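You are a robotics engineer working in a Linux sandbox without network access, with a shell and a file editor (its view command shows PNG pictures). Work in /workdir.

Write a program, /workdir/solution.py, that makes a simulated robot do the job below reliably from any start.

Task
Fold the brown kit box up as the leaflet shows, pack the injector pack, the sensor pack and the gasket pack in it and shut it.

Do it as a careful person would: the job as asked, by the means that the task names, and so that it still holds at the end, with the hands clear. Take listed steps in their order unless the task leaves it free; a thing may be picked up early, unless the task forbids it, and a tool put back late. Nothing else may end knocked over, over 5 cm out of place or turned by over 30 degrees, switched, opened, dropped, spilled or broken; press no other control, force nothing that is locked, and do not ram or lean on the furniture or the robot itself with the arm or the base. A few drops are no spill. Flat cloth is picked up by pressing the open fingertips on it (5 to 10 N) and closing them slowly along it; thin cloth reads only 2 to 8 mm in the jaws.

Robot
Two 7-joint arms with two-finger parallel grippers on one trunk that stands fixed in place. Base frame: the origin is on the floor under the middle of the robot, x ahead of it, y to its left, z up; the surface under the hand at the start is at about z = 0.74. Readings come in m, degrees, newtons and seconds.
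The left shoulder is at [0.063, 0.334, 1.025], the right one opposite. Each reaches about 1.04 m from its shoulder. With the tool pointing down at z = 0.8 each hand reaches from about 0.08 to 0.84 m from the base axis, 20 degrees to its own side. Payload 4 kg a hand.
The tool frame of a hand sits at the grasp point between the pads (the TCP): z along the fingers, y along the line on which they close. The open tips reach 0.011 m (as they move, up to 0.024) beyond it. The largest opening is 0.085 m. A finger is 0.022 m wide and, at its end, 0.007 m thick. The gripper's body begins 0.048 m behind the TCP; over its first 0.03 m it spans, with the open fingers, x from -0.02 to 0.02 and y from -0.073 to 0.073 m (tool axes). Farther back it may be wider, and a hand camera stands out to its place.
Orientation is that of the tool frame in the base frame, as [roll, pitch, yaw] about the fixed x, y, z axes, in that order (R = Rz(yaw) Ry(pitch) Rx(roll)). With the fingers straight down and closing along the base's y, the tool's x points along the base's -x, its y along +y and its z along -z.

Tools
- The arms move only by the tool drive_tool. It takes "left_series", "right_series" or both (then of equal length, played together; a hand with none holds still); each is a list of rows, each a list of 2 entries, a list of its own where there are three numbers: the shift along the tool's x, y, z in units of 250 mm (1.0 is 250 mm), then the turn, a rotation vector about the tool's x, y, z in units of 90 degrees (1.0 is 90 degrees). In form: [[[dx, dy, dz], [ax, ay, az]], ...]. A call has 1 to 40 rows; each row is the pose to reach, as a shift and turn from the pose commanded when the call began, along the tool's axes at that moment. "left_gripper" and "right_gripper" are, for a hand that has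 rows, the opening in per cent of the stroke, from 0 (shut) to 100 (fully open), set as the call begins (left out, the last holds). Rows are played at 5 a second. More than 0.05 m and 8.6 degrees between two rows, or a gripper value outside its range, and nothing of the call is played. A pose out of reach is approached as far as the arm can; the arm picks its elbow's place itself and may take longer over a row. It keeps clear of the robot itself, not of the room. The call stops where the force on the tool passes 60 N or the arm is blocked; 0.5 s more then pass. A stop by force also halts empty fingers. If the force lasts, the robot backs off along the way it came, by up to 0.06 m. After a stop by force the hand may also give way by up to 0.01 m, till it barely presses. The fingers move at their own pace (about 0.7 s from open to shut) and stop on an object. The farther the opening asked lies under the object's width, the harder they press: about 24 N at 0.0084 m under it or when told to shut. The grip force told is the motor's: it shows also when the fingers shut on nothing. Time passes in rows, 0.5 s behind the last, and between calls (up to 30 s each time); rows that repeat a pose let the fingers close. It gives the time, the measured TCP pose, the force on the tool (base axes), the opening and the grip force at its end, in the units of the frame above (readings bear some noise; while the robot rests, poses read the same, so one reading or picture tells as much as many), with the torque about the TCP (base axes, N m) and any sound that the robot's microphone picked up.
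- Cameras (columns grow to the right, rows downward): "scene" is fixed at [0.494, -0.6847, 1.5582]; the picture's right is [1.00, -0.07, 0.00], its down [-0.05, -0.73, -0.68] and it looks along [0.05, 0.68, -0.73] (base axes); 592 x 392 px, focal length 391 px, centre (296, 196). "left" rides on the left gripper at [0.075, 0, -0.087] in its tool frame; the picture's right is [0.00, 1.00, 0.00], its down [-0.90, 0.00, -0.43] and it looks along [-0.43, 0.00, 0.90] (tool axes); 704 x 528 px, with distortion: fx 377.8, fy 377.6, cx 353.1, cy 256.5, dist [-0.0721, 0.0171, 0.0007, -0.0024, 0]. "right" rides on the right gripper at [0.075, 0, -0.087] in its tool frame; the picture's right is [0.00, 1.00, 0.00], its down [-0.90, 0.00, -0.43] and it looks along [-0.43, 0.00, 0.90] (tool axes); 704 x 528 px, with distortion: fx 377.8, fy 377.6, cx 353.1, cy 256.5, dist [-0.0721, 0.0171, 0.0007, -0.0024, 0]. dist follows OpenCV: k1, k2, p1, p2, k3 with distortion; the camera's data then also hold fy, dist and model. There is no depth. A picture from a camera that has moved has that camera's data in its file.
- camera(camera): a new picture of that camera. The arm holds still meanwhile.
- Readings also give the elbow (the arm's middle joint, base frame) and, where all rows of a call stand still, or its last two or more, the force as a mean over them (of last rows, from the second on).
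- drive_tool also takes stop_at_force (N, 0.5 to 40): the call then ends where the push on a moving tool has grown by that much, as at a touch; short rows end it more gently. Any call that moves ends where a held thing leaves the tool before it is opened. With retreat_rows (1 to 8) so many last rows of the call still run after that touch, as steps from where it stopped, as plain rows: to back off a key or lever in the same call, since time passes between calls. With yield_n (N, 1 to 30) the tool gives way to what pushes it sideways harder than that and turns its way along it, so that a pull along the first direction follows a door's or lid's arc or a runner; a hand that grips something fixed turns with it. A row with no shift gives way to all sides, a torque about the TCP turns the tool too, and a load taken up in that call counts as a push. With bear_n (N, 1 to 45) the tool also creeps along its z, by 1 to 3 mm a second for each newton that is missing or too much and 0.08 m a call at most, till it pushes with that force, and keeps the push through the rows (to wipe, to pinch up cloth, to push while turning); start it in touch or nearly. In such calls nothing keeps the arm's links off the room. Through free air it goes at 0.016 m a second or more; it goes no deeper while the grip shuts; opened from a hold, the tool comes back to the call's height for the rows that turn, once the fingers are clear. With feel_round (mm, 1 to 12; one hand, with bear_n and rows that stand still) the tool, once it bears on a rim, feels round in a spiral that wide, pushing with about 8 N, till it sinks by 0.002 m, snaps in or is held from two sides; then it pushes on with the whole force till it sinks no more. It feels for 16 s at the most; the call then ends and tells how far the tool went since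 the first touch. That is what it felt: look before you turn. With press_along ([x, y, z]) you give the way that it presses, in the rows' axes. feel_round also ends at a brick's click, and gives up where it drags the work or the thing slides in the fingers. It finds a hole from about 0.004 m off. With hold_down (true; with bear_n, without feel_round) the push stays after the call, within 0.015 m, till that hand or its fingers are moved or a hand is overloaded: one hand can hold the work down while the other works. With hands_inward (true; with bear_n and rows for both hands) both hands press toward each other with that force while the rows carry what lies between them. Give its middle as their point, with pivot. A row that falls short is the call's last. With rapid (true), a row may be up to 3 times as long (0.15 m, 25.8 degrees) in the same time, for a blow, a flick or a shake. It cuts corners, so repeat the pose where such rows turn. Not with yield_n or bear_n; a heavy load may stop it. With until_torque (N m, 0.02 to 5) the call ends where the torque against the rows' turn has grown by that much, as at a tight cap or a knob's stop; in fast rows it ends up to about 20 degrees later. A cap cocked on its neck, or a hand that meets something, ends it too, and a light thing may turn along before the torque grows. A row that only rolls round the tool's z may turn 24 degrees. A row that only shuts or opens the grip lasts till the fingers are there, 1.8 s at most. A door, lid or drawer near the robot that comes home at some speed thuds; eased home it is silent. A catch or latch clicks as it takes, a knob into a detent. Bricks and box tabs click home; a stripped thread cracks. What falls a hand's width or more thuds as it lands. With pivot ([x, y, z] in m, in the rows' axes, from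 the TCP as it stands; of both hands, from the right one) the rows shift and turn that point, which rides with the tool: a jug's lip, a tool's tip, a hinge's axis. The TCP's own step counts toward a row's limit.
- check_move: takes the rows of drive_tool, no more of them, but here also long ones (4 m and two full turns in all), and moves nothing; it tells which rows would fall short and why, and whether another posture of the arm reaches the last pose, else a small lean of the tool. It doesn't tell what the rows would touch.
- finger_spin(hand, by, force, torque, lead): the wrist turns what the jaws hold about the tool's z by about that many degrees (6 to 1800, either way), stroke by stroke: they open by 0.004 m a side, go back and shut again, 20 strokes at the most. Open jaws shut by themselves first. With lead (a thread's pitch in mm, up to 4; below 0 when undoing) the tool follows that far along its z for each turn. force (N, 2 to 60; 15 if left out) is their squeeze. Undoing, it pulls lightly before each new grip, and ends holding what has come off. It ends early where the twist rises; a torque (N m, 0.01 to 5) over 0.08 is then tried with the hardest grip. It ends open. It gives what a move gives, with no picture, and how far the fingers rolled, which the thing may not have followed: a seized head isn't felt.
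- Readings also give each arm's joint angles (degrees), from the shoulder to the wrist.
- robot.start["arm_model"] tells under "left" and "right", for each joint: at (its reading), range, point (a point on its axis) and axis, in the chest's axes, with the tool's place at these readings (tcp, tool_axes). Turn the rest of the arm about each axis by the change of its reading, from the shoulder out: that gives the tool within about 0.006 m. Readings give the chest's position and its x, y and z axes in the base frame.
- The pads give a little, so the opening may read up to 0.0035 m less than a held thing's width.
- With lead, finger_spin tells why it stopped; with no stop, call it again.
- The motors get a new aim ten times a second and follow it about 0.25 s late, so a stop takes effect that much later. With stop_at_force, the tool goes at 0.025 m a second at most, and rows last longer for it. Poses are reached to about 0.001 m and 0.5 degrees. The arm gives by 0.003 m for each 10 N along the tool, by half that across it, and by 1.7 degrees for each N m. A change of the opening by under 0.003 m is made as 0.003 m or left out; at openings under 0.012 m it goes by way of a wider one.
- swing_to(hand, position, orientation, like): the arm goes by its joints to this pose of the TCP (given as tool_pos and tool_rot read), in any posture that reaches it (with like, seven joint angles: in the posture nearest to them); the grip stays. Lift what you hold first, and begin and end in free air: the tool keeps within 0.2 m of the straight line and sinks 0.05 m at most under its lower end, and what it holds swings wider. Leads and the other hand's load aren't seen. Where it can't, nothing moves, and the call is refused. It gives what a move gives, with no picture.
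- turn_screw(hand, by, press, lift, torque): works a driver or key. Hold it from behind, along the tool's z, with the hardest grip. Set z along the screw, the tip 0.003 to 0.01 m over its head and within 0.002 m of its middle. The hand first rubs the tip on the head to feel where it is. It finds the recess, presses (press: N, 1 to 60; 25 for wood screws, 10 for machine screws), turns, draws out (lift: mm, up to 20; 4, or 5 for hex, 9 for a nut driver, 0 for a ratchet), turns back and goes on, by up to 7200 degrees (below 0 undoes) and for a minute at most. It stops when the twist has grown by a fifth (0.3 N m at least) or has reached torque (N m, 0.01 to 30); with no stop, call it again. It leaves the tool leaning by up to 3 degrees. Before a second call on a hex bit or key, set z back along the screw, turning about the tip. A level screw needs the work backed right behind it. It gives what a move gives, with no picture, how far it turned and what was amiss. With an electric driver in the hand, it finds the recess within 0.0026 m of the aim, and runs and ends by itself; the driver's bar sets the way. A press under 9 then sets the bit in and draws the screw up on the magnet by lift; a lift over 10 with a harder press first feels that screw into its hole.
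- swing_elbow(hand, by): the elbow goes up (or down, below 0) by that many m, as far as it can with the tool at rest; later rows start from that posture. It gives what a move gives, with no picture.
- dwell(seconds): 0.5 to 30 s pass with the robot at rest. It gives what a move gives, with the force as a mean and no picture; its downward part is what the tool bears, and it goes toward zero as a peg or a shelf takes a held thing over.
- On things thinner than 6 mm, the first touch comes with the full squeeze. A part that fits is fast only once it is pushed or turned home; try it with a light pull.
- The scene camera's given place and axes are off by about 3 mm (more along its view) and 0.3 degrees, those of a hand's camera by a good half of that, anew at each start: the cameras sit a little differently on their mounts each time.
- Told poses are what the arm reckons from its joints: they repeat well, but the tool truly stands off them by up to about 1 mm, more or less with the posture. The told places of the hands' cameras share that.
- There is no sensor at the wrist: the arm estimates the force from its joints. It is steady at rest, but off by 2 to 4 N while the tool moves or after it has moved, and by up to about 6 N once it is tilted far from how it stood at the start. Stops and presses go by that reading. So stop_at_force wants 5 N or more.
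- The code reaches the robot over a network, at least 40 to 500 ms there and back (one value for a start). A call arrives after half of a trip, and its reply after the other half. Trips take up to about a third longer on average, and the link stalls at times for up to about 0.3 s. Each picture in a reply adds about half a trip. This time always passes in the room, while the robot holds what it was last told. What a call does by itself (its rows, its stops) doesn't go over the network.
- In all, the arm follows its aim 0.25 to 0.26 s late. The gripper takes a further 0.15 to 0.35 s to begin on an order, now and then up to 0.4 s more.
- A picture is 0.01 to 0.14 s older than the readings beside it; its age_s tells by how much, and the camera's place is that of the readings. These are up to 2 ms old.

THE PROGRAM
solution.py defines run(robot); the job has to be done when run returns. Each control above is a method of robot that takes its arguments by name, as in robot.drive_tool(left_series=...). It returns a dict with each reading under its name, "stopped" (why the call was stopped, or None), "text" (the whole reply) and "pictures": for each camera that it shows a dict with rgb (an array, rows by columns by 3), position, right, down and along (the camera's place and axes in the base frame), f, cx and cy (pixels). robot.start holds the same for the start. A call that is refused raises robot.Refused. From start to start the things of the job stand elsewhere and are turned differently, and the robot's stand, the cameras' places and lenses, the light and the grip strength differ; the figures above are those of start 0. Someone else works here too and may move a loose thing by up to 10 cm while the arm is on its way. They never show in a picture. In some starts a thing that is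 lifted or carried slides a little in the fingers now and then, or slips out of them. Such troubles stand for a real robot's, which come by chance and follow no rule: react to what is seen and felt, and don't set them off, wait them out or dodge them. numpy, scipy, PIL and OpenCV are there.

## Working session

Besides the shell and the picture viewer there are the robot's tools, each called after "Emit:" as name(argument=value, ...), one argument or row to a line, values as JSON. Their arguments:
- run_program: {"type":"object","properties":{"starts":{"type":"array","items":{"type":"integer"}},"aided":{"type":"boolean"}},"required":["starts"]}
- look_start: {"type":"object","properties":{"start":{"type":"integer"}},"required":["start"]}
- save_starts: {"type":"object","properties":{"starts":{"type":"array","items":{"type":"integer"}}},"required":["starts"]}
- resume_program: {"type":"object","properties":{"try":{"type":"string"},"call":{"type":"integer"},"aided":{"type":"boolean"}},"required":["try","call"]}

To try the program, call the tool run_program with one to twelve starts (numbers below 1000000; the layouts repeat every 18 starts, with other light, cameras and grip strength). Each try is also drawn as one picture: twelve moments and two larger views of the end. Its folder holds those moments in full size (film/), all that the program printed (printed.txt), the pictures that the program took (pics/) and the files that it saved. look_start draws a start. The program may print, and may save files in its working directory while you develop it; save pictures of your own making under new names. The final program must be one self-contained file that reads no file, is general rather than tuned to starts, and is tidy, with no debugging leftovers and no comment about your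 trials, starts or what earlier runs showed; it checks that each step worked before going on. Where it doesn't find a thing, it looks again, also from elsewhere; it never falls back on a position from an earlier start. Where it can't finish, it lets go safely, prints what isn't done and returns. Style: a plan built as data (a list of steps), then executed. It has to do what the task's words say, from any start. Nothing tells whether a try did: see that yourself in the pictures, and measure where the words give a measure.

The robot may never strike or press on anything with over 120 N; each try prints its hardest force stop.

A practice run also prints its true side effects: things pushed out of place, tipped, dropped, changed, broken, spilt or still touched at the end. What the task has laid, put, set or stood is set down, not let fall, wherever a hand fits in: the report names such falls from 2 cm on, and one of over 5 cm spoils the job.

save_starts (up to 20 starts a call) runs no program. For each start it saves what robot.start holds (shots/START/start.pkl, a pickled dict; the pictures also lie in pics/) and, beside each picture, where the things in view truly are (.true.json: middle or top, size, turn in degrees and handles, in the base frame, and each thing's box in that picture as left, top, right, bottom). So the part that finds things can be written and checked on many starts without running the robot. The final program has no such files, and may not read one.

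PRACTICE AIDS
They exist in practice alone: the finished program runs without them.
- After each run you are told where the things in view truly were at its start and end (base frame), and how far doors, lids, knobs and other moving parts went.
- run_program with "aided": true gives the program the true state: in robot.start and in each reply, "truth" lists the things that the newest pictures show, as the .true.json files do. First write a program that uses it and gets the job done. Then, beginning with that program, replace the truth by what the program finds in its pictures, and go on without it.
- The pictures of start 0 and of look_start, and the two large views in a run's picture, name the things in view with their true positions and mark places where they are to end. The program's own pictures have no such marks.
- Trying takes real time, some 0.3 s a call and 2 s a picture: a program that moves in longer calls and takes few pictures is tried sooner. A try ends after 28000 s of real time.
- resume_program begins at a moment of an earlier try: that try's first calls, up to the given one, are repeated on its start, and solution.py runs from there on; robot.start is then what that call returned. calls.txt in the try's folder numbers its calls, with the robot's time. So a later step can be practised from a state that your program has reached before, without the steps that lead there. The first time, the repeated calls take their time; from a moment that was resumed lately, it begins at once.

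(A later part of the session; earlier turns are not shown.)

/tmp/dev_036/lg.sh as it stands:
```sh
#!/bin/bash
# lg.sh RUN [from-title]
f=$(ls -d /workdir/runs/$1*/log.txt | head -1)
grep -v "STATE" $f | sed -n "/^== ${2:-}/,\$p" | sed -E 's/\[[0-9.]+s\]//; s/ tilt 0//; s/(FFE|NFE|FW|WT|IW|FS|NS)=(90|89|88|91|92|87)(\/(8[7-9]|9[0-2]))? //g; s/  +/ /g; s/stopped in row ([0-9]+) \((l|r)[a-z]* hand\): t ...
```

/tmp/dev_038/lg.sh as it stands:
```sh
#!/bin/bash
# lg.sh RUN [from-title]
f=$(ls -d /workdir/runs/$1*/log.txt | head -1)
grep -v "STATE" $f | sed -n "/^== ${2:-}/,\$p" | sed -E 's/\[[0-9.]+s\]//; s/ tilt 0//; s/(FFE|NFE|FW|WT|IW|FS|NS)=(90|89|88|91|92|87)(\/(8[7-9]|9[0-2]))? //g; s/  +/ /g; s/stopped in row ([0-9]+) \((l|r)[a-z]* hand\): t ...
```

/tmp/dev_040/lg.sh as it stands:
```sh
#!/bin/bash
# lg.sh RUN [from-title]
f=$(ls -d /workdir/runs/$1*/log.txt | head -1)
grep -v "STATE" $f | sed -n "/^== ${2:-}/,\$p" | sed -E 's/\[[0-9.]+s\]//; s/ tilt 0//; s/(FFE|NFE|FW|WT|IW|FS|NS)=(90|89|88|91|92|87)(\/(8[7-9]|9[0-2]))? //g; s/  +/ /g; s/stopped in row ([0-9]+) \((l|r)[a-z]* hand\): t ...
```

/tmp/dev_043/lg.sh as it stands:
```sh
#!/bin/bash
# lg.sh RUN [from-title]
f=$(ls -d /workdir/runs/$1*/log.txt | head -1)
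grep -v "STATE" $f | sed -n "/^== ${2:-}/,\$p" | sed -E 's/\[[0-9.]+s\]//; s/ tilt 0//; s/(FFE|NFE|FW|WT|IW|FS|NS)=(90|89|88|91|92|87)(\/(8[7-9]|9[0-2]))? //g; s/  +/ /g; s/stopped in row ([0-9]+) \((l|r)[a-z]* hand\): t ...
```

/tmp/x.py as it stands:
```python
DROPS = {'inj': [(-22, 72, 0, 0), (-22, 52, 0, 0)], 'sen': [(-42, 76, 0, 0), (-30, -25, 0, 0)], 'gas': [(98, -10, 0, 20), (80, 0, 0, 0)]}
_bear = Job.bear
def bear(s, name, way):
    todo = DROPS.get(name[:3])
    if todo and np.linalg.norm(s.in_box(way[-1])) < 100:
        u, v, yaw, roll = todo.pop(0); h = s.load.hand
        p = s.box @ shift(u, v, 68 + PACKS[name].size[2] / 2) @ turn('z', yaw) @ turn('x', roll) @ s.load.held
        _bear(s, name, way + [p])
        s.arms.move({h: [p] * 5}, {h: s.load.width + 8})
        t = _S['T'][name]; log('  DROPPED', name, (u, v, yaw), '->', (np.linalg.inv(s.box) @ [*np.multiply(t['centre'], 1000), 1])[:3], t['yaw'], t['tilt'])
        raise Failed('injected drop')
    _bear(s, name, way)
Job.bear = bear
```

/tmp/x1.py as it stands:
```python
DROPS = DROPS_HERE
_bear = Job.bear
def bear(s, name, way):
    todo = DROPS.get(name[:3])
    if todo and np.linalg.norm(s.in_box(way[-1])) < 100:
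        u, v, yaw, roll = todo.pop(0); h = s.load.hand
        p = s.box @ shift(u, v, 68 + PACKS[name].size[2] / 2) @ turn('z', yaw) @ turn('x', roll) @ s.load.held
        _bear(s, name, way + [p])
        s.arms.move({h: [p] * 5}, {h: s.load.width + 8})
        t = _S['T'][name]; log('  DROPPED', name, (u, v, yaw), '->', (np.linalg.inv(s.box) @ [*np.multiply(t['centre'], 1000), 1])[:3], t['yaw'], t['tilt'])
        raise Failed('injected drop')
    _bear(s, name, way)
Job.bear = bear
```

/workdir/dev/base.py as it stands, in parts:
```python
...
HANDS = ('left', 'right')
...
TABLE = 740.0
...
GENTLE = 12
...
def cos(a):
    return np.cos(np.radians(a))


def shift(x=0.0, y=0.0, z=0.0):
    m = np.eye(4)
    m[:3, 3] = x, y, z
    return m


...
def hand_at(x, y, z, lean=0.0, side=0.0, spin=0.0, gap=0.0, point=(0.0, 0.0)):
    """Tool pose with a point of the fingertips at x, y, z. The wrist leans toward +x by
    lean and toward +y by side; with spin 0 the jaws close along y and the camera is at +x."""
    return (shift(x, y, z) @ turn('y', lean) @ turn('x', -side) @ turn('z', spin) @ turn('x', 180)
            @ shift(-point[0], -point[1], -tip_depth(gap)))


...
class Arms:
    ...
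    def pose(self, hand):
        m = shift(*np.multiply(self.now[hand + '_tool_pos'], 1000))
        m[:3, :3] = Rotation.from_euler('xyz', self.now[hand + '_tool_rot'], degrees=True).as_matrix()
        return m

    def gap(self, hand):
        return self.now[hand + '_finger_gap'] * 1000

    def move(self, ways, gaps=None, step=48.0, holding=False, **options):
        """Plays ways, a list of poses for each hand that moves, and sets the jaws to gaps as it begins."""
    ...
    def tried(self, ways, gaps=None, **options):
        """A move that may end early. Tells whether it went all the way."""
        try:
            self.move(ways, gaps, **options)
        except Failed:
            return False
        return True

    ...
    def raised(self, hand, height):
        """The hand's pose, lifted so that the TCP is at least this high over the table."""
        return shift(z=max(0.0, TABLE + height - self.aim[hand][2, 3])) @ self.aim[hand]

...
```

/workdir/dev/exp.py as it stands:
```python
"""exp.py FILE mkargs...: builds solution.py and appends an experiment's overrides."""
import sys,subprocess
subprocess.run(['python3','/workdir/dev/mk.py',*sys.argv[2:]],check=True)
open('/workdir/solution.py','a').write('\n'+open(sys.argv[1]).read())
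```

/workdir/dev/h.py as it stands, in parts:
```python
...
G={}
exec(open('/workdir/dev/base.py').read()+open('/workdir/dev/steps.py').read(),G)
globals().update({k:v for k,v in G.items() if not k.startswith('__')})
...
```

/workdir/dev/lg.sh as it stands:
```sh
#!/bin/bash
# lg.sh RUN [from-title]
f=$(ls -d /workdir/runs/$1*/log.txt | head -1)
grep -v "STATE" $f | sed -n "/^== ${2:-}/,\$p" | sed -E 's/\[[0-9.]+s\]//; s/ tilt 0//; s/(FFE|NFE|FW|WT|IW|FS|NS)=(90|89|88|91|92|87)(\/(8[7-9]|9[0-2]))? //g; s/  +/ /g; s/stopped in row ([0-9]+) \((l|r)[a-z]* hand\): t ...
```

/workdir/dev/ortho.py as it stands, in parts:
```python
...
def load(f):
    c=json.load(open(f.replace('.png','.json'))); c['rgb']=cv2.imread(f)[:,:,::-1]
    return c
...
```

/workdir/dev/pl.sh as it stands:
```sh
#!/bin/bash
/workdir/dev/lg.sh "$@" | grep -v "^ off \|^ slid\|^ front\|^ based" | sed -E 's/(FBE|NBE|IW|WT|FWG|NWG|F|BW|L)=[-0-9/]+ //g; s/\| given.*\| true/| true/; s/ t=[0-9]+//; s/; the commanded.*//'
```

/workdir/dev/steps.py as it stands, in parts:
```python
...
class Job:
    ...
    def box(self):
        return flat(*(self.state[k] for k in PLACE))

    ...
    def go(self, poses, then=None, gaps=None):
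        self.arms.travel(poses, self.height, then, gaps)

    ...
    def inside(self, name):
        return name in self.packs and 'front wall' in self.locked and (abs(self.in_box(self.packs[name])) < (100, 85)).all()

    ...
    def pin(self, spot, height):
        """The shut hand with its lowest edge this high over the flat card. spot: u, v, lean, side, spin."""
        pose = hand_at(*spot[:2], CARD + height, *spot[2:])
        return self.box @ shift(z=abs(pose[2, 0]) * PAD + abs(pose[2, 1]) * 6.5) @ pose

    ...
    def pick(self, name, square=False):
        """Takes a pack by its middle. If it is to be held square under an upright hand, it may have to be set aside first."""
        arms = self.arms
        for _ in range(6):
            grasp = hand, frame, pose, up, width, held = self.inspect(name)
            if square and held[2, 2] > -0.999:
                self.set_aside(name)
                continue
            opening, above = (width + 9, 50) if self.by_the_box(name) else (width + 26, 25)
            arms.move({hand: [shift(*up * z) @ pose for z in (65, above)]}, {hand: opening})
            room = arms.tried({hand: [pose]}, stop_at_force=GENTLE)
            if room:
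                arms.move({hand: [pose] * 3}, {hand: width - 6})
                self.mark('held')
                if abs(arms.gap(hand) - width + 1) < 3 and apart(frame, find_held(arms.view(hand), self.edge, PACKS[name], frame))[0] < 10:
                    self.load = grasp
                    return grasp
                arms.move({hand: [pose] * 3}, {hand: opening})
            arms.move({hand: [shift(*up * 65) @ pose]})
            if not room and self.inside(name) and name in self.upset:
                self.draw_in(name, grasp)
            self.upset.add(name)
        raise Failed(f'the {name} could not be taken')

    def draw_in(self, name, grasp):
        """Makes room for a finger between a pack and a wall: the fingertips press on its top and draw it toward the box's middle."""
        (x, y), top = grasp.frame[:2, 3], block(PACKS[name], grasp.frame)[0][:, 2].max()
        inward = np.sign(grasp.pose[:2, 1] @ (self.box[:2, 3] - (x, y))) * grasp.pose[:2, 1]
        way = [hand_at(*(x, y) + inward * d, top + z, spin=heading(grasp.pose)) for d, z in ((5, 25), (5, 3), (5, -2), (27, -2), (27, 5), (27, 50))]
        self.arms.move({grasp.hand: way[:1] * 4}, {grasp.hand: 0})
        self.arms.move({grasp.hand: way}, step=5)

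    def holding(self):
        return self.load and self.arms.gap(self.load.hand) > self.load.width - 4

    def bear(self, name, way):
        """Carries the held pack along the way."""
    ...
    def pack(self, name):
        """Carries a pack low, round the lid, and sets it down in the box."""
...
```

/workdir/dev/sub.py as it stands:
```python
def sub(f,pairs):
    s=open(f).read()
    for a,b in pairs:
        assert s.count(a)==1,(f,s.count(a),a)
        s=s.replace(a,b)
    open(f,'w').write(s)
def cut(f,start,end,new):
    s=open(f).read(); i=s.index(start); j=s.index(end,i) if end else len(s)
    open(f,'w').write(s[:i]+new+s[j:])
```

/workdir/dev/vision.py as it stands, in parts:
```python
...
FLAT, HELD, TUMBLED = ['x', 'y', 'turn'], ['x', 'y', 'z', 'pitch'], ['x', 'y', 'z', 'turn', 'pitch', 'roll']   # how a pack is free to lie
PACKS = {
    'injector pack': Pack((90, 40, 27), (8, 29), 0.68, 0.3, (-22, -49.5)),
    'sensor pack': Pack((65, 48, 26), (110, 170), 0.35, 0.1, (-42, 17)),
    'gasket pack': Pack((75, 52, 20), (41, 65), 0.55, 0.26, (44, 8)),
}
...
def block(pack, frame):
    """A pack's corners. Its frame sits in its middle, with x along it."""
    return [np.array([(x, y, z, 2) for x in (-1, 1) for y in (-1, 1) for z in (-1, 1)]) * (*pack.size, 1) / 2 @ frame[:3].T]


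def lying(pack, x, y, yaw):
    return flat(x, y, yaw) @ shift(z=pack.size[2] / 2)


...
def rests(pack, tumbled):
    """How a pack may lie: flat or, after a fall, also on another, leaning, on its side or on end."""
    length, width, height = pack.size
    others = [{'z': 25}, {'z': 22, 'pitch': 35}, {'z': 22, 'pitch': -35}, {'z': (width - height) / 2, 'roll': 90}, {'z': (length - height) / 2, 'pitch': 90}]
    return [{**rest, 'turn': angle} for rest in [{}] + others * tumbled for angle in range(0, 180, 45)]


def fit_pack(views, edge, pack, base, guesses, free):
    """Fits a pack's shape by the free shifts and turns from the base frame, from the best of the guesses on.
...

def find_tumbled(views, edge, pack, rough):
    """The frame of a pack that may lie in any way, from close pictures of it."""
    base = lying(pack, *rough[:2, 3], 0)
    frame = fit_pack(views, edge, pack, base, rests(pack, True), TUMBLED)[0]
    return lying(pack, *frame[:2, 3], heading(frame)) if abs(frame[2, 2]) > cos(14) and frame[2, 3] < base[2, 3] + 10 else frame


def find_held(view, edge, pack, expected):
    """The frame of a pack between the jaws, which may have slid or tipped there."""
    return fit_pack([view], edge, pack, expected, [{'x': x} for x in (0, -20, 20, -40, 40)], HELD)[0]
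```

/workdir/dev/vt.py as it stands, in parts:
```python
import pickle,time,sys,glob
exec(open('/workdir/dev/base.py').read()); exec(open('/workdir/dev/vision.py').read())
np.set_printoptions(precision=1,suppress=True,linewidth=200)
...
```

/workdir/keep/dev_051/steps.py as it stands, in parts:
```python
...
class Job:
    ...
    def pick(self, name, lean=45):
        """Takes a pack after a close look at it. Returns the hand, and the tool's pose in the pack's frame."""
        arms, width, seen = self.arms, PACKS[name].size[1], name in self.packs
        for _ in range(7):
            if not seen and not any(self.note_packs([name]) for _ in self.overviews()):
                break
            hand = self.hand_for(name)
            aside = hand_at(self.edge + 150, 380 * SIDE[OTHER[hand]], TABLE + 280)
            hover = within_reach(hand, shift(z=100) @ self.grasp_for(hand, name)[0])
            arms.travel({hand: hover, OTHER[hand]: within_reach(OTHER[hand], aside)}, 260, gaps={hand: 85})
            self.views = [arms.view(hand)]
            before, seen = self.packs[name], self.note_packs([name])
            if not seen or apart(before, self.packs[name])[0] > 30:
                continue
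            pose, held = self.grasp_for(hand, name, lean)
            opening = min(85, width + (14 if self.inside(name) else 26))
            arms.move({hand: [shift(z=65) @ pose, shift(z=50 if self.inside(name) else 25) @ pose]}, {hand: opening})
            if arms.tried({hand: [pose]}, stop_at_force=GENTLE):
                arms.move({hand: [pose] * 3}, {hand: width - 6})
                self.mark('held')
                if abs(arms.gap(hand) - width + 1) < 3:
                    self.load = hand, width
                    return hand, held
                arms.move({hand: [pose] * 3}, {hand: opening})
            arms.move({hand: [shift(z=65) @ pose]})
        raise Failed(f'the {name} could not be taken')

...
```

Emit:
resume_program(
  try="049_start46",
  call=195,
  aided=true,
)

```text
start 46: the program ran to its end; ended at 778 s after 146 calls; force stops 0; side effects: kit injector was dropped, not set down; injector pack was let fall 5 cm into its place; picture: runs/054_start46/film.png
truly, at the start (base frame, m): brown kit box middle [0.569, 0.06, 0.741], turned -177.0 degrees; injector pack middle [0.703, 0.377, 0.753], turned 29.0 degrees; brown kit box inside top [0.569, 0.058, 0.743], turned -177.0 degrees; sensor pack middle [0.554, 0.41, 0.753], turned -2.0 degrees; gasket pack middle [0.678, -0.412, 0.75], turned -141.0 degrees; brown kit box inner wall middle [0.56, 0.232, 0.741], turned to -0.0 degrees (shut 90.0, open 0.0); brown kit box wall top middle [0.562, 0.203, 0.741], turned to -0.0 degrees (shut 90.0, open 0.0); brown kit box front wall middle [0.563, 0.173, 0.741], turned to -0.0 degrees (shut 90.0, open 0.0); brown kit box right lid wing middle [0.462, -0.17, 0.741], turned to 0.0 degrees (shut 90.0, open 0.0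); brown kit box right back ear middle [0.446, -0.059, 0.741], turned to 0.0 degrees (shut 90.0, open 0.0); brown kit box left front ear middle [0.691, 0.178, 0.741], turned to -0.0 degrees (shut 90.0, open 0.0); brown kit box right front ear middle [0.435, 0.166, 0.741], turned to -0.0 degrees (shut 90.0, open 0.0); brown kit box lid middle [0.579, -0.161, 0.741], turned to 0.0 degrees (shut 90.0, open 0.0); brown kit box back wall middle [0.574, -0.053, 0.741], turned to -0.0 degrees (shut 90.0, open 0.0); brown kit box right side middle [0.441, 0.054, 0.741], turned to 0.0 degrees (shut 90.0, open 0.0); brown kit box lid flap middle [0.585, -0.265, 0.741], turned to 0.0 degrees (shut 90.0, open 0.0)
truly, at the end (base frame, m): brown kit box middle [0.487, -0.002, 0.741], turned 180.0 degrees; injector pack middle [0.466, 0.059, 0.763], turned -3.0 degrees; brown kit box inside top [0.487, -0.004, 0.743], turned 180.0 degrees; sensor pack middle [0.588, 0.499, 0.753], turned 0.0 degrees; gasket pack middle [0.678, -0.412, 0.75], turned -141.0 degrees; brown kit box wall top middle [0.487, 0.082, 0.795], turned to 90.3 degrees (shut 90.0, open 0.0); brown kit box lid flap middle [0.485, -0.276, 0.872], turned to 58.6 degrees (shut 90.0, open 0.0); brown kit box inner wall middle [0.487, 0.078, 0.768], turned to 88.9 degrees (shut 90.0, open 0.0); brown kit box front wall middle [0.487, 0.085, 0.768], turned to 89.5 degrees (shut 90.0, open 0.0); brown kit box left front ear middle [0.56, 0.081, 0.768], turned to 89.6 degrees (shut 90.0, open 0.0); brown kit box left side middle [0.588, -0.003, 0.768], turned to 89.3 degrees (shut 90.0, open 0.0); brown kit box right side middle [0.385, -0.001, 0.768], turned to 89.8 degrees (shut 90.0, open 0.0); brown kit box left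 back ear middle [0.559, -0.087, 0.768], turned to 87.1 degrees (shut 90.0, open 0.0); brown kit box right back ear middle [0.414, -0.087, 0.768], turned to 86.3 degrees (shut 90.0, open 0.0); brown kit box left lid wing middle [0.581, -0.198, 0.829], turned to 94.3 degrees (shut 90.0, open 0.0); brown kit box lid middle [0.485, -0.205, 0.81], turned to -1.5 degrees (shut 90.0, open 0.0)
truly, parts that move: brown kit box inner wall turns from 90 (shut) to 0 (open) degrees: -0 at the start, -0 to 92.7 on the way, 88.9 at the end; brown kit box wall top turns from 90 (shut) to 0 (open) degrees: -0 at the start, -0 to 90.4 on the way, 90.3 at the end; brown kit box front wall turns from 90 (shut) to 0 (open) degrees: -0 at the start, -0 to 89.5 on the way, 89.5 at the end; brown kit box right lid wing turns from 90 (shut) to 0 (open) degrees: 0 at the start, 0 to 97.1 on the way, 97 at the end; brown kit box right back ear turns from 90 (shut) to 0 (open) degrees: 0 at the start, 0 to 86.4 on the way, 86.3 at the end; brown kit box left front ear turns from 90 (shut) to 0 (open) degrees: -0 at the start, -0 to 89.6 on the way, 89.6 at the end; brown kit box right front ear turns from 90 (shut) to 0 (open) degrees: -0 at the start, -0 to 89.6 on the way, 89.6 at the end; brown kit box lid turns from 90 (shut) to 0 (open) degrees: 0 at the start, -1.5 to 0 on the way, -1.5 at the end
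pack the injector pack: injected drop
pack the injector pack: the injector pack could not be taken
pack the injector pack: stopped in row 1 (left hand): the force on the tool changed by as much as was asked; the commanded pose now lies on the row's line, as far along as the tool got
pack the injector pack: stopped in row 1 (left hand): the force on the tool changed by as much as was asked; the commanded pose now lies on the row's line, as far along as the tool got
pack the injector pack: stopped in row 1 (left hand): the force on the tool changed by as much as was asked; the commanded pose now lies on the row's line, as far along as the tool got
Stopped (pack the injector pack). Not done: pack the injector pack; pack the sensor pack; pack the gasket pack
```

```bash
cd /workdir; dev/pl.sh 054 | tail -n +11 | grep -v "^ held #[0-9]* box"
```

```text
 DROPPED injector pack (-22, 72, 0) -> [-23.8 57.1 23. ] -2.0 90
>> pack the injector pack: injected drop
 ! #226 stopped in row 2 (left hand): the force on the tool changed by as much as was asked
 fit #234 0.91 at (130,58,-0.2) err (1.6,0.0,-0.2) 
 packs inj [459.5 116.9] e[-1.5 -0.1 -0.2]
 tumbled #238 [461. 115.9 765. ] yaw -1 pitch -3 roll 82 | true [461. 117. 763.] -2.0 90
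 packs inj [459.5 115.9] e[-1.5 -1.1 -0.3]
 tumbled #245 [459.2 114.4 764.8] yaw 2 pitch -9 roll 74 | true [461. 117. 763.] -2.0 90
 ! #247 stopped in row 2 (left hand): the force on the tool changed by as much as was asked
 packs inj [459.9 112.2] e[-2.1 -0.8 0.5]
 tumbled #254 [459.8 108.4 760.7] yaw -2 pitch 1 roll 76 | true [462. 113. 763.] -2.0 90
 ! #256 stopped in row 1 (left hand): the force on the tool changed by as much as was asked
 packs inj [460.3 109.3] e[-1.7 -0.7 0.3]
 tumbled #263 [458.8 104.4 759.9] yaw -0 pitch -4 roll 73 | true [462. 110. 763.] -2.0 90
 ! #265 stopped in row 1 (left hand): the force on the tool changed by as much as was asked
 packs inj [461.8 103.8] e[-1.2 -1.2 0.7]
 tumbled #272 [461.9 98.9 761.1] yaw 178 pitch -1 roll 73 | true [463. 105. 763.] -2.0 90
 ! #274 stopped in row 2 (left hand): the force on the tool changed by as much as was asked
 packs inj [462.6 60.8] e[-2.4 -4.2 3.7]
 packs inj [463.1 64. ] e[-1.9 -1. 0.4]
 tumbled #283 [463.1 62.5 764.1] yaw 0 pitch -6 roll 79 | true [465. 65. 763.] -3.0 90
 ! #285 stopped in row 2 (left hand): the force on the tool changed by as much as was asked
 packs inj [463.8 62. ] e[-1.2 -1. 0.7]
 tumbled #292 [463.8 59. 761.4] yaw 177 pitch -2 roll 78 | true [465. 63. 763.] -3.0 90
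 ! #294 stopped in row 2 (left hand): the force on the tool changed by as much as was asked
>> pack the injector pack: the injector pack could not be taken
 fit #306 0.87 at (134,-2,-0.3) ONLID err (1.1,0.0,-0.3) 
 packs inj [464.7 68. ] e[-1.3 9. 0.5]
 fit #309 0.83 at (134,-2,-0.3) ONLID err (0.8,0.3,-0.3) 
 ! #311 stopped in row 1 (left hand): the force on the tool changed by as much as was asked
>> pack the injector pack: stopped in row 1 (left hand): the force on the tool changed by as much as was asked
 fit #319 0.82 at (134,-2,-0.3) ONLID err (0.8,0.3,-0.3) 
 ! #321 stopped in row 1 (left hand): the force on the tool changed by as much as was asked
>> pack the injector pack: stopped in row 1 (left hand): the force on the tool changed by as much as was asked
 fit #329 0.82 at (134,-2,-0.4) ONLID err (0.8,0.3,-0.4) 
 ! #331 stopped in row 1 (left hand): the force on the tool changed by as much as was asked
>> pack the injector pack: stopped in row 1 (left hand): the force on the tool changed by as much as was asked
>> Stopped (pack the injector pack). Not done: pack the injector pack; pack the sensor pack; pack the gasket pack
```

```bash
cd /workdir; dev/lg.sh 054 | grep "fit #30[69]"; cat > /tmp/e9.py <<'E'
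exec(open('/workdir/dev/sub.py').read())
cut('/workdir/dev/vision.py','def find_tumbled(','def find_held(','''def find_tumbled(views, edge, pack, rough):
    """The frame of a pack that may lie in any way, from close pictures of it. One that nearly rests on a face is taken to do so."""
    base = lying(pack, *rough[:2, 3], 0)
    frame = fit_pack(views, edge, pack, base, rests(pack, True), TUMBLED)[0]
    up = abs(frame[2, :3]).argmax()
    if abs(frame[2, up]) > cos(20) and frame[2, 3] < TABLE + pack.size[up] / 2 + 10:
        rest = {**({'pitch': 90}, {'roll': 90}, {})[up], 'z': (pack.size[up] - pack.size[2]) / 2}
        frame = fit_pack(views, edge, pack, base, [{**rest, 'turn': angle} for angle in range(0, 180, 45)], FLAT)[0]
    return frame


''')
cut('/workdir/dev/steps.py','    def draw_in(','    def holding(','''    def draw_in(self, name, grasp):
        """Makes room for a finger between a pack and a wall. The right hand holds the box, and the left fingertips
        press on the pack's top and draw it toward the middle."""
        arms, spot, middle = self.arms, (62, -55, 0, -22, -90), grasp.frame[:2, 3]
        top = block(PACKS[name], grasp.frame)[0][:, 2].max()
        inward = np.sign(grasp.pose[:2, 1] @ (self.box[:2, 3] - middle)) * grasp.pose[:2, 1]
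        way = [hand_at(*middle + inward * d, top + z, side=12) for d, z in ((3, 25), (3, 3), (3, -2), (25, -2), (25, 5), (25, 60))]
        self.go({'left': way[0], 'right': self.pin(spot, 12)}, {'right': [self.pin(spot, z) for z in (2, -4, -9)]}, dict.fromkeys(HANDS, 0))
        arms.move({'left': way}, step=5)
        arms.move({'right': [shift(z=20) @ arms.aim['right'], arms.raised('right', 130)]})

''')
E
python3 /tmp/e9.py; python3 dev/exp.py /tmp/x.py "resume=049_start46:pack the inj" "last=pack the gasket pack"
```

```text
 fit #306 t=694 0.87 at (134,-2,-0.3) ONLID err (1.1,0.0,-0.3) FBE=88/87 NBE=88/86 BW=-0/31 L=40/-2 FWG=95/94 NWG=87/97 F=33/59 
 fit #309 t=703 0.83 at (134,-2,-0.3) ONLID err (0.8,0.3,-0.3) FBE=88/87 NBE=88/86 BW=-0/31 L=40/-2 FWG=95/94 NWG=88/97 F=34/59 
resume 049_start46 call 195
1336 lines
```

Emit:
resume_program(
  try="049_start46",
  call=195,
  aided=true,
)

```text
start 46: the program ran to its end; ended at 945 s after 211 calls; force stops 1, the hardest at 60 N; side effects: kit injector was dropped, not set down; injector pack was let fall 6 cm into its place; picture: runs/055_start46/film.png
truly, at the start (base frame, m): brown kit box middle [0.569, 0.06, 0.741], turned -177.0 degrees; injector pack middle [0.703, 0.377, 0.753], turned 29.0 degrees; brown kit box inside top [0.569, 0.058, 0.743], turned -177.0 degrees; sensor pack middle [0.554, 0.41, 0.753], turned -2.0 degrees; gasket pack middle [0.678, -0.412, 0.75], turned -141.0 degrees; brown kit box inner wall middle [0.56, 0.232, 0.741], turned to -0.0 degrees (shut 90.0, open 0.0); brown kit box wall top middle [0.562, 0.203, 0.741], turned to -0.0 degrees (shut 90.0, open 0.0); brown kit box front wall middle [0.563, 0.173, 0.741], turned to -0.0 degrees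 (shut 90.0, open 0.0); brown kit box right lid wing middle [0.462, -0.17, 0.741], turned to 0.0 degrees (shut 90.0, open 0.0); brown kit box right back ear middle [0.446, -0.059, 0.741], turned to 0.0 degrees (shut 90.0, open 0.0); brown kit box left front ear middle [0.691, 0.178, 0.741], turned to -0.0 degrees (shut 90.0, open 0.0); brown kit box right front ear middle [0.435, 0.166, 0.741], turned to -0.0 degrees (shut 90.0, open 0.0); brown kit box lid middle [0.579, -0.161, 0.741], turned to 0.0 degrees (shut 90.0, open 0.0); brown kit box back wall middle [0.574, -0.053, 0.741], turned to -0.0 degrees (shut 90.0, open 0.0); brown kit box right side middle [0.441, 0.054, 0.741], turned to 0.0 degrees (shut 90.0, open 0.0); brown kit box lid flap middle [0.585, -0.265, 0.741], turned to 0.0 degrees (shut 90.0, open 0.0)
truly, at the end (base frame, m): brown kit box middle [0.491, 0.052, 0.741], turned 177.0 degrees; injector pack middle [0.474, 0.117, 0.763], turned -3.0 degrees; brown kit box inside top [0.491, 0.05, 0.743], turned 177.0 degrees; sensor pack middle [0.588, 0.499, 0.753], turned 0.0 degrees; gasket pack middle [0.678, -0.412, 0.75], turned -141.0 degrees; brown kit box wall top middle [0.495, 0.135, 0.795], turned to 88.0 degrees (shut 90.0, open 0.0); brown kit box lid flap middle [0.478, -0.223, 0.87], turned to 58.7 degrees (shut 90.0, open 0.0); brown kit box inner wall middle [0.495, 0.132, 0.769], turned to 91.3 degrees (shut 90.0, open 0.0); brown kit box front wall middle [0.496, 0.139, 0.768], turned to 89.5 degrees (shut 90.0, open 0.0); brown kit box left front ear middle [0.568, 0.132, 0.768], turned to 89.6 degrees (shut 90.0, open 0.0); brown kit box left side middle [0.593, 0.047, 0.768], turned to 89.1 degrees (shut 90.0, open 0.0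); brown kit box right side middle [0.39, 0.057, 0.768], turned to 89.8 degrees (shut 90.0, open 0.0); brown kit box left back ear middle [0.56, -0.038, 0.768], turned to 83.7 degrees (shut 90.0, open 0.0); brown kit box right back ear middle [0.415, -0.029, 0.768], turned to 86.4 degrees (shut 90.0, open 0.0); brown kit box left lid wing middle [0.577, -0.149, 0.828], turned to 94.3 degrees (shut 90.0, open 0.0); brown kit box lid middle [0.482, -0.152, 0.808], turned to -1.2 degrees (shut 90.0, open 0.0)
truly, parts that move: brown kit box inner wall turns from 90 (shut) to 0 (open) degrees: -0 at the start, -0 to 92.8 on the way, 91.3 at the end; brown kit box wall top turns from 90 (shut) to 0 (open) degrees: -0 at the start, -0 to 88 on the way, 88 at the end; brown kit box front wall turns from 90 (shut) to 0 (open) degrees: -0 at the start, -0 to 89.5 on the way, 89.5 at the end; brown kit box right lid wing turns from 90 (shut) to 0 (open) degrees: 0 at the start, 0 to 97.1 on the way, 97 at the end; brown kit box right back ear turns from 90 (shut) to 0 (open) degrees: 0 at the start, 0 to 86.4 on the way, 86.4 at the end; brown kit box left front ear turns from 90 (shut) to 0 (open) degrees: -0 at the start, -0 to 89.6 on the way, 89.6 at the end; brown kit box right front ear turns from 90 (shut) to 0 (open) degrees: -0 at the start, -0 to 89.6 on the way, 89.6 at the end; brown kit box lid turns from 90 (shut) to 0 (open) degrees: 0 at the start, -1.2 to 0 on the way, -1.2 at the end
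pack the injector pack: injected drop
pack the injector pack: the injector pack could not be taken
pack the injector pack: the injector pack could not be taken
pack the injector pack: stopped in row 1 (left hand): the force on the tool changed by as much as was asked; the commanded pose now lies on the row's line, as far along as the tool got
pack the injector pack: stopped in row 1 (left hand): the force on the tool changed by as much as was asked; the commanded pose now lies on the row's line, as far along as the tool got
Stopped (pack the injector pack). Not done: pack the injector pack; pack the sensor pack; pack the gasket pack
```

```bash
cd /workdir; dev/pl.sh 055 | tail -n +11 | grep -v "^ held #[0-9]* box\|^ packs\|^ down"
```

```text
 DROPPED injector pack (-22, 72, 0) -> [-21.3 57.9 23. ] -2.0 90
>> pack the injector pack: injected drop
 ! #226 stopped in row 2 (left hand): the force on the tool passed its limit at 60 N (the readings are from after the stop)
 fit #234 0.90 at (131,59,-0.4) err (0.8,-0.1,-0.4) 
 tumbled #238 [462. 118.6 760. ] yaw 178 pitch -0 roll 90 | true [464. 119. 763.] -2.0 90
 tumbled #245 [462. 118.6 760. ] yaw 178 pitch -0 roll 90 | true [464. 119. 763.] -2.0 90
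 ! #247 stopped in row 2 (left hand): the force on the tool changed by as much as was asked
 tumbled #255 [464.8 116.2 760. ] yaw 177 pitch -0 roll 90 | true [467. 117. 763.] -3.0 90
 ! #257 stopped in row 2 (left hand): the force on the tool changed by as much as was asked
 tumbled #265 [465.6 117.3 760. ] yaw 178 pitch -0 roll 90 | true [467. 118. 763.] -2.0 90
 ! #267 stopped in row 2 (left hand): the force on the tool changed by as much as was asked
 tumbled #275 [466.9 118.3 760. ] yaw -1 pitch -0 roll 90 | true [468. 119. 763.] -1.0 90
 ! #277 stopped in row 2 (left hand): the force on the tool changed by as much as was asked
 tumbled #285 [466.6 119.1 760. ] yaw 178 pitch -0 roll 90 | true [468. 120. 763.] -2.0 90
 ! #287 stopped in row 2 (left hand): the force on the tool changed by as much as was asked
 tumbled #295 [466.6 119. 760. ] yaw 178 pitch -0 roll 90 | true [469. 120. 763.] -2.0 90
 ! #297 stopped in row 2 (left hand): the force on the tool changed by as much as was asked
>> pack the injector pack: the injector pack could not be taken
 fit #309 0.92 at (134,55,-1.8) err (1.5,0.2,0.2) 
 tumbled #313 [466.9 116.7 760. ] yaw 178 pitch -0 roll 90 | true [469. 117. 763.] -2.0 90
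 tumbled #320 [467. 116.5 760. ] yaw 178 pitch -0 roll 90 | true [469. 117. 763.] -2.0 90
 ! #322 stopped in row 2 (left hand): the force on the tool changed by as much as was asked
 tumbled #330 [469.6 115.1 760. ] yaw 177 pitch -0 roll 90 | true [471. 116. 763.] -3.0 90
 ! #332 stopped in row 2 (left hand): the force on the tool changed by as much as was asked
 tumbled #340 [469.8 116.2 760. ] yaw 178 pitch -0 roll 90 | true [472. 117. 763.] -3.0 90
 ! #342 stopped in row 2 (left hand): the force on the tool changed by as much as was asked
 tumbled #350 [470.5 115.8 760. ] yaw 177 pitch -0 roll 90 | true [473. 117. 763.] -3.0 90
 ! #352 stopped in row 2 (left hand): the force on the tool changed by as much as was asked
 tumbled #360 [470.5 116.1 760. ] yaw 177 pitch -0 roll 90 | true [473. 117. 763.] -3.0 90
 ! #362 stopped in row 2 (left hand): the force on the tool changed by as much as was asked
 tumbled #370 [471.3 116.2 760. ] yaw 178 pitch -0 roll 90 | true [473. 117. 763.] -3.0 90
 ! #372 stopped in row 2 (left hand): the force on the tool changed by as much as was asked
>> pack the injector pack: the injector pack could not be taken
 fit #384 0.93 at (139,52,-2.9) err (1.8,0.2,0.1) 
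 ! #386 stopped in row 1 (left hand): the force on the tool changed by as much as was asked
>> pack the injector pack: stopped in row 1 (left hand): the force on the tool changed by as much as was asked
 fit #394 0.93 at (139,52,-2.9) err (1.8,0.2,0.1) 
 ! #396 stopped in row 1 (left hand): the force on the tool changed by as much as was asked
>> pack the injector pack: stopped in row 1 (left hand): the force on the tool changed by as much as was asked
>> Stopped (pack the injector pack). Not done: pack the injector pack; pack the sensor pack; pack the gasket pack
```

```bash
cd /workdir; cat > /tmp/e10.py <<'E'
exec(open('/workdir/dev/sub.py').read())
cut('/workdir/dev/steps.py','    def draw_in(','    def holding(','')
sub('/workdir/dev/steps.py',[('''            room = arms.tried({hand: [pose]}, stop_at_force=GENTLE)
            if room:
''','''            if arms.tried({hand: [pose]}, stop_at_force=GENTLE):
'''),('''            if not room and self.inside(name) and name in self.upset:
                self.draw_in(name, grasp)
''',''),
("return self.load and self.arms.gap(self.load.hand) > self.load.width - 4","return self.load and abs(self.arms.gap(self.load.hand) - self.load.width + 1) < 3")])
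E
python3 /tmp/e10.py;  sed "s/DROPS_HERE/{'inj': [(-70, -20, 0, 0), (-22, 10, 0, 55)], 'sen': [(-30, -22, 0, 0), (-42, 88, 0, 0)], 'gas': [(98, -10, 0, 20), (10, 10, 0, 0), (112, -10, 0, 0)]}/" /tmp/x1.py > /tmp/x.py; python3 dev/exp.py /tmp/x.py "resume=049_start46:pack the inj" "last=pack the gasket pack"
```

```text
resume 049_start46 call 195
1322 lines
```

Emit:
resume_program(
  try="049_start46",
  call=195,
  aided=true,
)

```text
start 46: the program ran to its end; ended at 1001 s after 313 calls; force stops 0; side effects: sensor pack was let fall 4 cm into its place; picture: runs/056_start46/film.png
truly, at the start (base frame, m): brown kit box middle [0.569, 0.06, 0.741], turned -177.0 degrees; injector pack middle [0.703, 0.377, 0.753], turned 29.0 degrees; brown kit box inside top [0.569, 0.058, 0.743], turned -177.0 degrees; sensor pack middle [0.554, 0.41, 0.753], turned -2.0 degrees; gasket pack middle [0.678, -0.412, 0.75], turned -141.0 degrees; brown kit box inner wall middle [0.56, 0.232, 0.741], turned to -0.0 degrees (shut 90.0, open 0.0); brown kit box wall top middle [0.562, 0.203, 0.741], turned to -0.0 degrees (shut 90.0, open 0.0); brown kit box front wall middle [0.563, 0.173, 0.741], turned to -0.0 degrees (shut 90.0, open 0.0); brown kit box right lid wing middle [0.462, -0.17, 0.741], turned to 0.0 degrees (shut 90.0, open 0.0); brown kit box right back ear middle [0.446, -0.059, 0.741], turned to 0.0 degrees (shut 90.0, open 0.0); brown kit box left front ear middle [0.691, 0.178, 0.741], turned to -0.0 degrees (shut 90.0, open 0.0); brown kit box right front ear middle [0.435, 0.166, 0.741], turned to -0.0 degrees (shut 90.0, open 0.0); brown kit box lid middle [0.579, -0.161, 0.741], turned to 0.0 degrees (shut 90.0, open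 0.0); brown kit box back wall middle [0.574, -0.053, 0.741], turned to -0.0 degrees (shut 90.0, open 0.0); brown kit box right side middle [0.441, 0.054, 0.741], turned to 0.0 degrees (shut 90.0, open 0.0); brown kit box lid flap middle [0.585, -0.265, 0.741], turned to 0.0 degrees (shut 90.0, open 0.0)
truly, at the end (base frame, m): brown kit box middle [0.485, 0.049, 0.741], turned 180.0 degrees; injector pack middle [0.465, 0.0, 0.756], turned 0.0 degrees; brown kit box inside top [0.485, 0.047, 0.743], turned 180.0 degrees; sensor pack middle [0.452, 0.167, 0.764], turned -4.0 degrees; gasket pack middle [0.678, -0.412, 0.75], turned -141.0 degrees; brown kit box wall top middle [0.485, 0.132, 0.795], turned to 87.3 degrees (shut 90.0, open 0.0); brown kit box front wall middle [0.485, 0.136, 0.768], turned to 89.5 degrees (shut 90.0, open 0.0); brown kit box inner wall middle [0.485, 0.129, 0.769], turned to 91.9 degrees (shut 90.0, open 0.0); brown kit box right front ear middle [0.413, 0.133, 0.768], turned to 89.6 degrees (shut 90.0, open 0.0); brown kit box right side middle [0.383, 0.049, 0.768], turned to 89.7 degrees (shut 90.0, open 0.0); brown kit box lid flap middle [0.484, -0.225, 0.872], turned to 58.7 degrees (shut 90.0, open 0.0); brown kit box left side middle [0.587, 0.048, 0.768], turned to 89.3 degrees (shut 90.0, open 0.0); brown kit box right back ear middle [0.412, -0.036, 0.768], turned to 86.4 degrees (shut 90.0, open 0.0); brown kit box left back ear middle [0.557, -0.036, 0.768], turned to 87.2 degrees (shut 90.0, open 0.0); brown kit box back wall middle [0.484, -0.061, 0.755], turned to 31.0 degrees (shut 90.0, open 0.0); brown kit box right lid wing middle [0.389, -0.147, 0.829], turned to 97.1 degrees (shut 90.0, open 0.0)
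truly, parts that move: brown kit box inner wall turns from 90 (shut) to 0 (open) degrees: -0 at the start, -0 to 92.8 on the way, 91.9 at the end; brown kit box wall top turns from 90 (shut) to 0 (open) degrees: -0 at the start, -0 to 87.8 on the way, 87.3 at the end; brown kit box front wall turns from 90 (shut) to 0 (open) degrees: -0 at the start, -0 to 89.5 on the way, 89.5 at the end; brown kit box right lid wing turns from 90 (shut) to 0 (open) degrees: 0 at the start, 0 to 97.1 on the way, 97.1 at the end; brown kit box right back ear turns from 90 (shut) to 0 (open) degrees: 0 at the start, 0 to 86.4 on the way, 86.4 at the end; brown kit box left front ear turns from 90 (shut) to 0 (open) degrees: -0 at the start, -0 to 89.6 on the way, 89.6 at the end; brown kit box right front ear turns from 90 (shut) to 0 (open) degrees: -0 at the start, -0 to 89.6 on the way, 89.6 at the end; brown kit box lid turns from 90 (shut) to 0 (open) degrees: 0 at the start, -1.2 to 0 on the way, -1.2 at the end
pack the injector pack: injected drop
pack the injector pack: injected drop
pack the injector pack: a pose was out of reach
pack the injector pack: a pose was out of reach
pack the sensor pack: injected drop
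pack the sensor pack: injected drop
pack the sensor pack: the sensor pack could not be taken
pack the sensor pack: the sensor pack could not be taken
pack the sensor pack: the sensor pack could not be taken
Stopped (pack the sensor pack). Not done: pack the sensor pack; pack the gasket pack
```

```bash
cd /workdir; dev/pl.sh 056 | tail -n +11 | grep -v "^ held #[0-9]* box\|^ packs"
```

```text
 DROPPED injector pack (-70, -20, 0) -> [-58.4 -27.2 40. ] 0.0 36
>> pack the injector pack: injected drop
 fit #233 0.90 at (130,58,-0.4) err (1.3,-0.6,-0.4) 
 tumbled #237 [425.8 31.7 780.1] yaw -1 pitch 37 roll 0 | true [426. 32. 780.] 0.0 36
 tumbled #244 [425.8 31.5 779.9] yaw -0 pitch 36 roll 1 | true [426. 32. 780.] 0.0 36
 held #248 [424.8 31.2 776.9] yaw -0 pitch 35 roll 1 | true [426. 31. 780.] 0.0 35
 down #250 box [-1.3 -0.4] 0.4 l[ 1 0 -2]g39.6 r[-1 0 -1]g84.8
 held #257 [512.5 439.9 752.5] yaw -0 pitch 1 roll 0 | true [515. 440. 754.] 0.0 0
 DROPPED injector pack (-22, 10, 0) -> [-21.4 15.4 16. ] 0.0 0
>> pack the injector pack: injected drop
 ! #263 left hand out of reach, approached as far as the arm can: row 1 (row 1: joint 6 at its end (1 is at the shoulder); short by 0.016 m and 1.0 degrees)
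 ! #265 left hand out of reach, approached as far as the arm can: row 1 (row 1: joint 6 at its end (1 is at the shoulder); short by 0.011 m and 1.0 degrees)
>> pack the injector pack: a pose was out of reach
 ! #267 left hand out of reach, approached as far as the arm can: row 1 (row 1: joint 6 at its end (1 is at the shoulder); short by 0.003 m and 0.0 degrees)
 ! #269 left hand out of reach, approached as far as the arm can: row 1 (row 1: joint 6 at its end (1 is at the shoulder); short by 0.034 m and 0.0 degrees)
 ! #271 left hand out of reach, approached as far as the arm can: row 1 (row 1: joint 6 at its end (1 is at the shoulder); short by 0.013 m and 1.0 degrees)
>> pack the injector pack: a pose was out of reach
 ! #273 left hand out of reach, approached as far as the arm can: row 1 (row 1: joint 6 at its end (1 is at the shoulder); short by 0.005 m and 0.0 degrees)
 ! #274 right hand out of reach, approached as far as the arm can: row 5 (row 5: joint 6 at its end (1 is at the shoulder); short by 0.006 m and 0.0 degrees)
 ! #275 left hand out of reach, approached as far as the arm can: row 1 (row 1: joint 6 at its end (1 is at the shoulder); short by 0.022 m and 1.0 degrees)
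 fit #280 0.92 at (130,58,-0.4) err (1.3,0.4,-0.4) 
 tumbled #284 [461.4 73.9 753.5] yaw 0 pitch -0 roll 0 | true [463. 74. 756.] 0.0 0
 held #288 [461.1 73.2 754.2] yaw 0 pitch -0 roll 0 | true [463. 74. 757.] 0.0 0
 held #290 [462. 7.9 821.2] yaw -0 pitch 4 roll -0 | true [463. 9. 823.] -1.0 0
 down #291 box [-1.3 -0.4] 0.4 l[ 2 0 -2]g39.6 r[0 0 0]g84.8
 fit #295 0.91 at (130,58,-0.4) err (1.3,-0.3,-0.4) 
== pack the sensor pack #295 edge=354.0
 held #301 [587.4 498.4 752. ] yaw -0 pitch -0 roll 0 | true [588. 499. 753.] 0.0 0
 DROPPED sensor pack (-30, -22, 0) -> [-30.3 3.1 27. ] 2.0 90
>> pack the sensor pack: injected drop
 fit #311 0.90 at (130,58,-0.4) err (1.3,0.0,-0.4) 
 tumbled #315 [451.8 59.5 764. ] yaw 2 pitch -0 roll 90 | true [454. 61. 767.] 2.0 90
 tumbled #322 [451.6 59.6 764. ] yaw 2 pitch -0 roll 90 | true [454. 61. 767.] 2.0 90
 held #326 [452.3 59.7 766.5] yaw 2 pitch -0 roll 90 | true [454. 60. 767.] 2.0 89
 down #328 box [-1.3 -0. ] 0.4 l[0 0 0]g25.6 r[-1 -1 0]g84.8
 tumbled #333 [517.1 464.8 753. ] yaw -2 pitch -0 roll 0 | true [517. 465. 753.] -1.0 180
 held #337 [515.8 464. 750.7] yaw -2 pitch 1 roll 0 | true [517. 464. 753.] -1.0 180
 DROPPED sensor pack (-42, 88, 0) -> [-33. 108.8 24. ] -4.0 90
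>> pack the sensor pack: injected drop
 fit #347 0.90 at (131,58,-0.4) err (1.6,0.0,-0.4) 
 tumbled #354 [451.6 166.7 764. ] yaw -5 pitch -0 roll 90 | true [452. 167. 764.] -4.0 90
 ! #356 stopped in row 2 (left hand): the force on the tool changed by as much as was asked
 tumbled #361 [451.5 166.6 764. ] yaw -4 pitch -0 roll 90 | true [452. 167. 764.] -4.0 90
 ! #363 stopped in row 2 (left hand): the force on the tool changed by as much as was asked
 tumbled #368 [451.6 166.3 764. ] yaw -4 pitch -0 roll 90 | true [452. 167. 764.] -4.0 90
 ! #370 stopped in row 2 (left hand): the force on the tool changed by as much as was asked
 tumbled #375 [451.6 165.9 764. ] yaw -4 pitch -0 roll 90 | true [452. 167. 764.] -4.0 90
 ! #377 stopped in row 2 (left hand): the force on the tool changed by as much as was asked
 tumbled #382 [451.6 166.3 764. ] yaw -5 pitch -0 roll 90 | true [452. 167. 764.] -4.0 90
 ! #384 stopped in row 2 (left hand): the force on the tool changed by as much as was asked
 tumbled #389 [451.6 166.4 764. ] yaw -5 pitch -0 roll 90 | true [452. 167. 764.] -4.0 90
 ! #391 stopped in row 2 (left hand): the force on the tool changed by as much as was asked
>> pack the sensor pack: the sensor pack could not be taken
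 fit #400 0.87 at (131,51,-0.1) err (1.0,0.4,-0.1) 
 tumbled #407 [451.8 166.4 764. ] yaw -5 pitch -0 roll 90 | true [452. 167. 764.] -4.0 90
 ! #409 stopped in row 2 (left hand): the force on the tool changed by as much as was asked
 tumbled #414 [451.8 166.3 764. ] yaw -5 pitch -0 roll 90 | true [452. 167. 764.] -4.0 90
 ! #416 stopped in row 2 (left hand): the force on the tool changed by as much as was asked
 tumbled #421 [451.7 166.3 764. ] yaw -5 pitch -0 roll 90 | true [452. 167. 764.] -4.0 90
 ! #423 stopped in row 2 (left hand): the force on the tool changed by as much as was asked
 tumbled #428 [451.6 166.2 764. ] yaw -5 pitch -0 roll 90 | true [452. 167. 764.] -4.0 90
 ! #430 stopped in row 2 (left hand): the force on the tool changed by as much as was asked
 tumbled #435 [451.6 166.4 764. ] yaw -5 pitch -0 roll 90 | true [452. 167. 764.] -4.0 90
 ! #437 stopped in row 2 (left hand): the force on the tool changed by as much as was asked
 tumbled #442 [451.6 166.2 764. ] yaw -5 pitch -0 roll 90 | true [452. 167. 764.] -4.0 90
 ! #444 stopped in row 2 (left hand): the force on the tool changed by as much as was asked
>> pack the sensor pack: the sensor pack could not be taken
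 fit #453 0.88 at (132,50,-0.2) err (1.7,-0.1,-0.2) 
 tumbled #460 [451.5 166.3 764. ] yaw -4 pitch -0 roll 90 | true [452. 167. 764.] -4.0 90
 ! #462 stopped in row 2 (left hand): the force on the tool changed by as much as was asked
 tumbled #467 [451.9 166.4 764. ] yaw -5 pitch -0 roll 90 | true [452. 167. 764.] -4.0 90
 ! #469 stopped in row 2 (left hand): the force on the tool changed by as much as was asked
 tumbled #474 [451.9 166.4 764. ] yaw -5 pitch -0 roll 90 | true [452. 167. 764.] -4.0 90
 ! #476 stopped in row 2 (left hand): the force on the tool changed by as much as was asked
 tumbled #481 [451.5 166.3 764. ] yaw -5 pitch -0 roll 90 | true [452. 167. 764.] -4.0 90
 ! #483 stopped in row 2 (left hand): the force on the tool changed by as much as was asked
 tumbled #488 [451.7 166.6 764. ] yaw -5 pitch -0 roll 90 | true [452. 167. 764.] -4.0 90
 ! #490 stopped in row 2 (left hand): the force on the tool changed by as much as was asked
 tumbled #495 [451.7 166.3 764. ] yaw -5 pitch -0 roll 90 | true [452. 167. 764.] -4.0 90
 ! #497 stopped in row 2 (left hand): the force on the tool changed by as much as was asked
>> pack the sensor pack: the sensor pack could not be taken
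>> Stopped (pack the sensor pack). Not done: pack the sensor pack; pack the gasket pack
```

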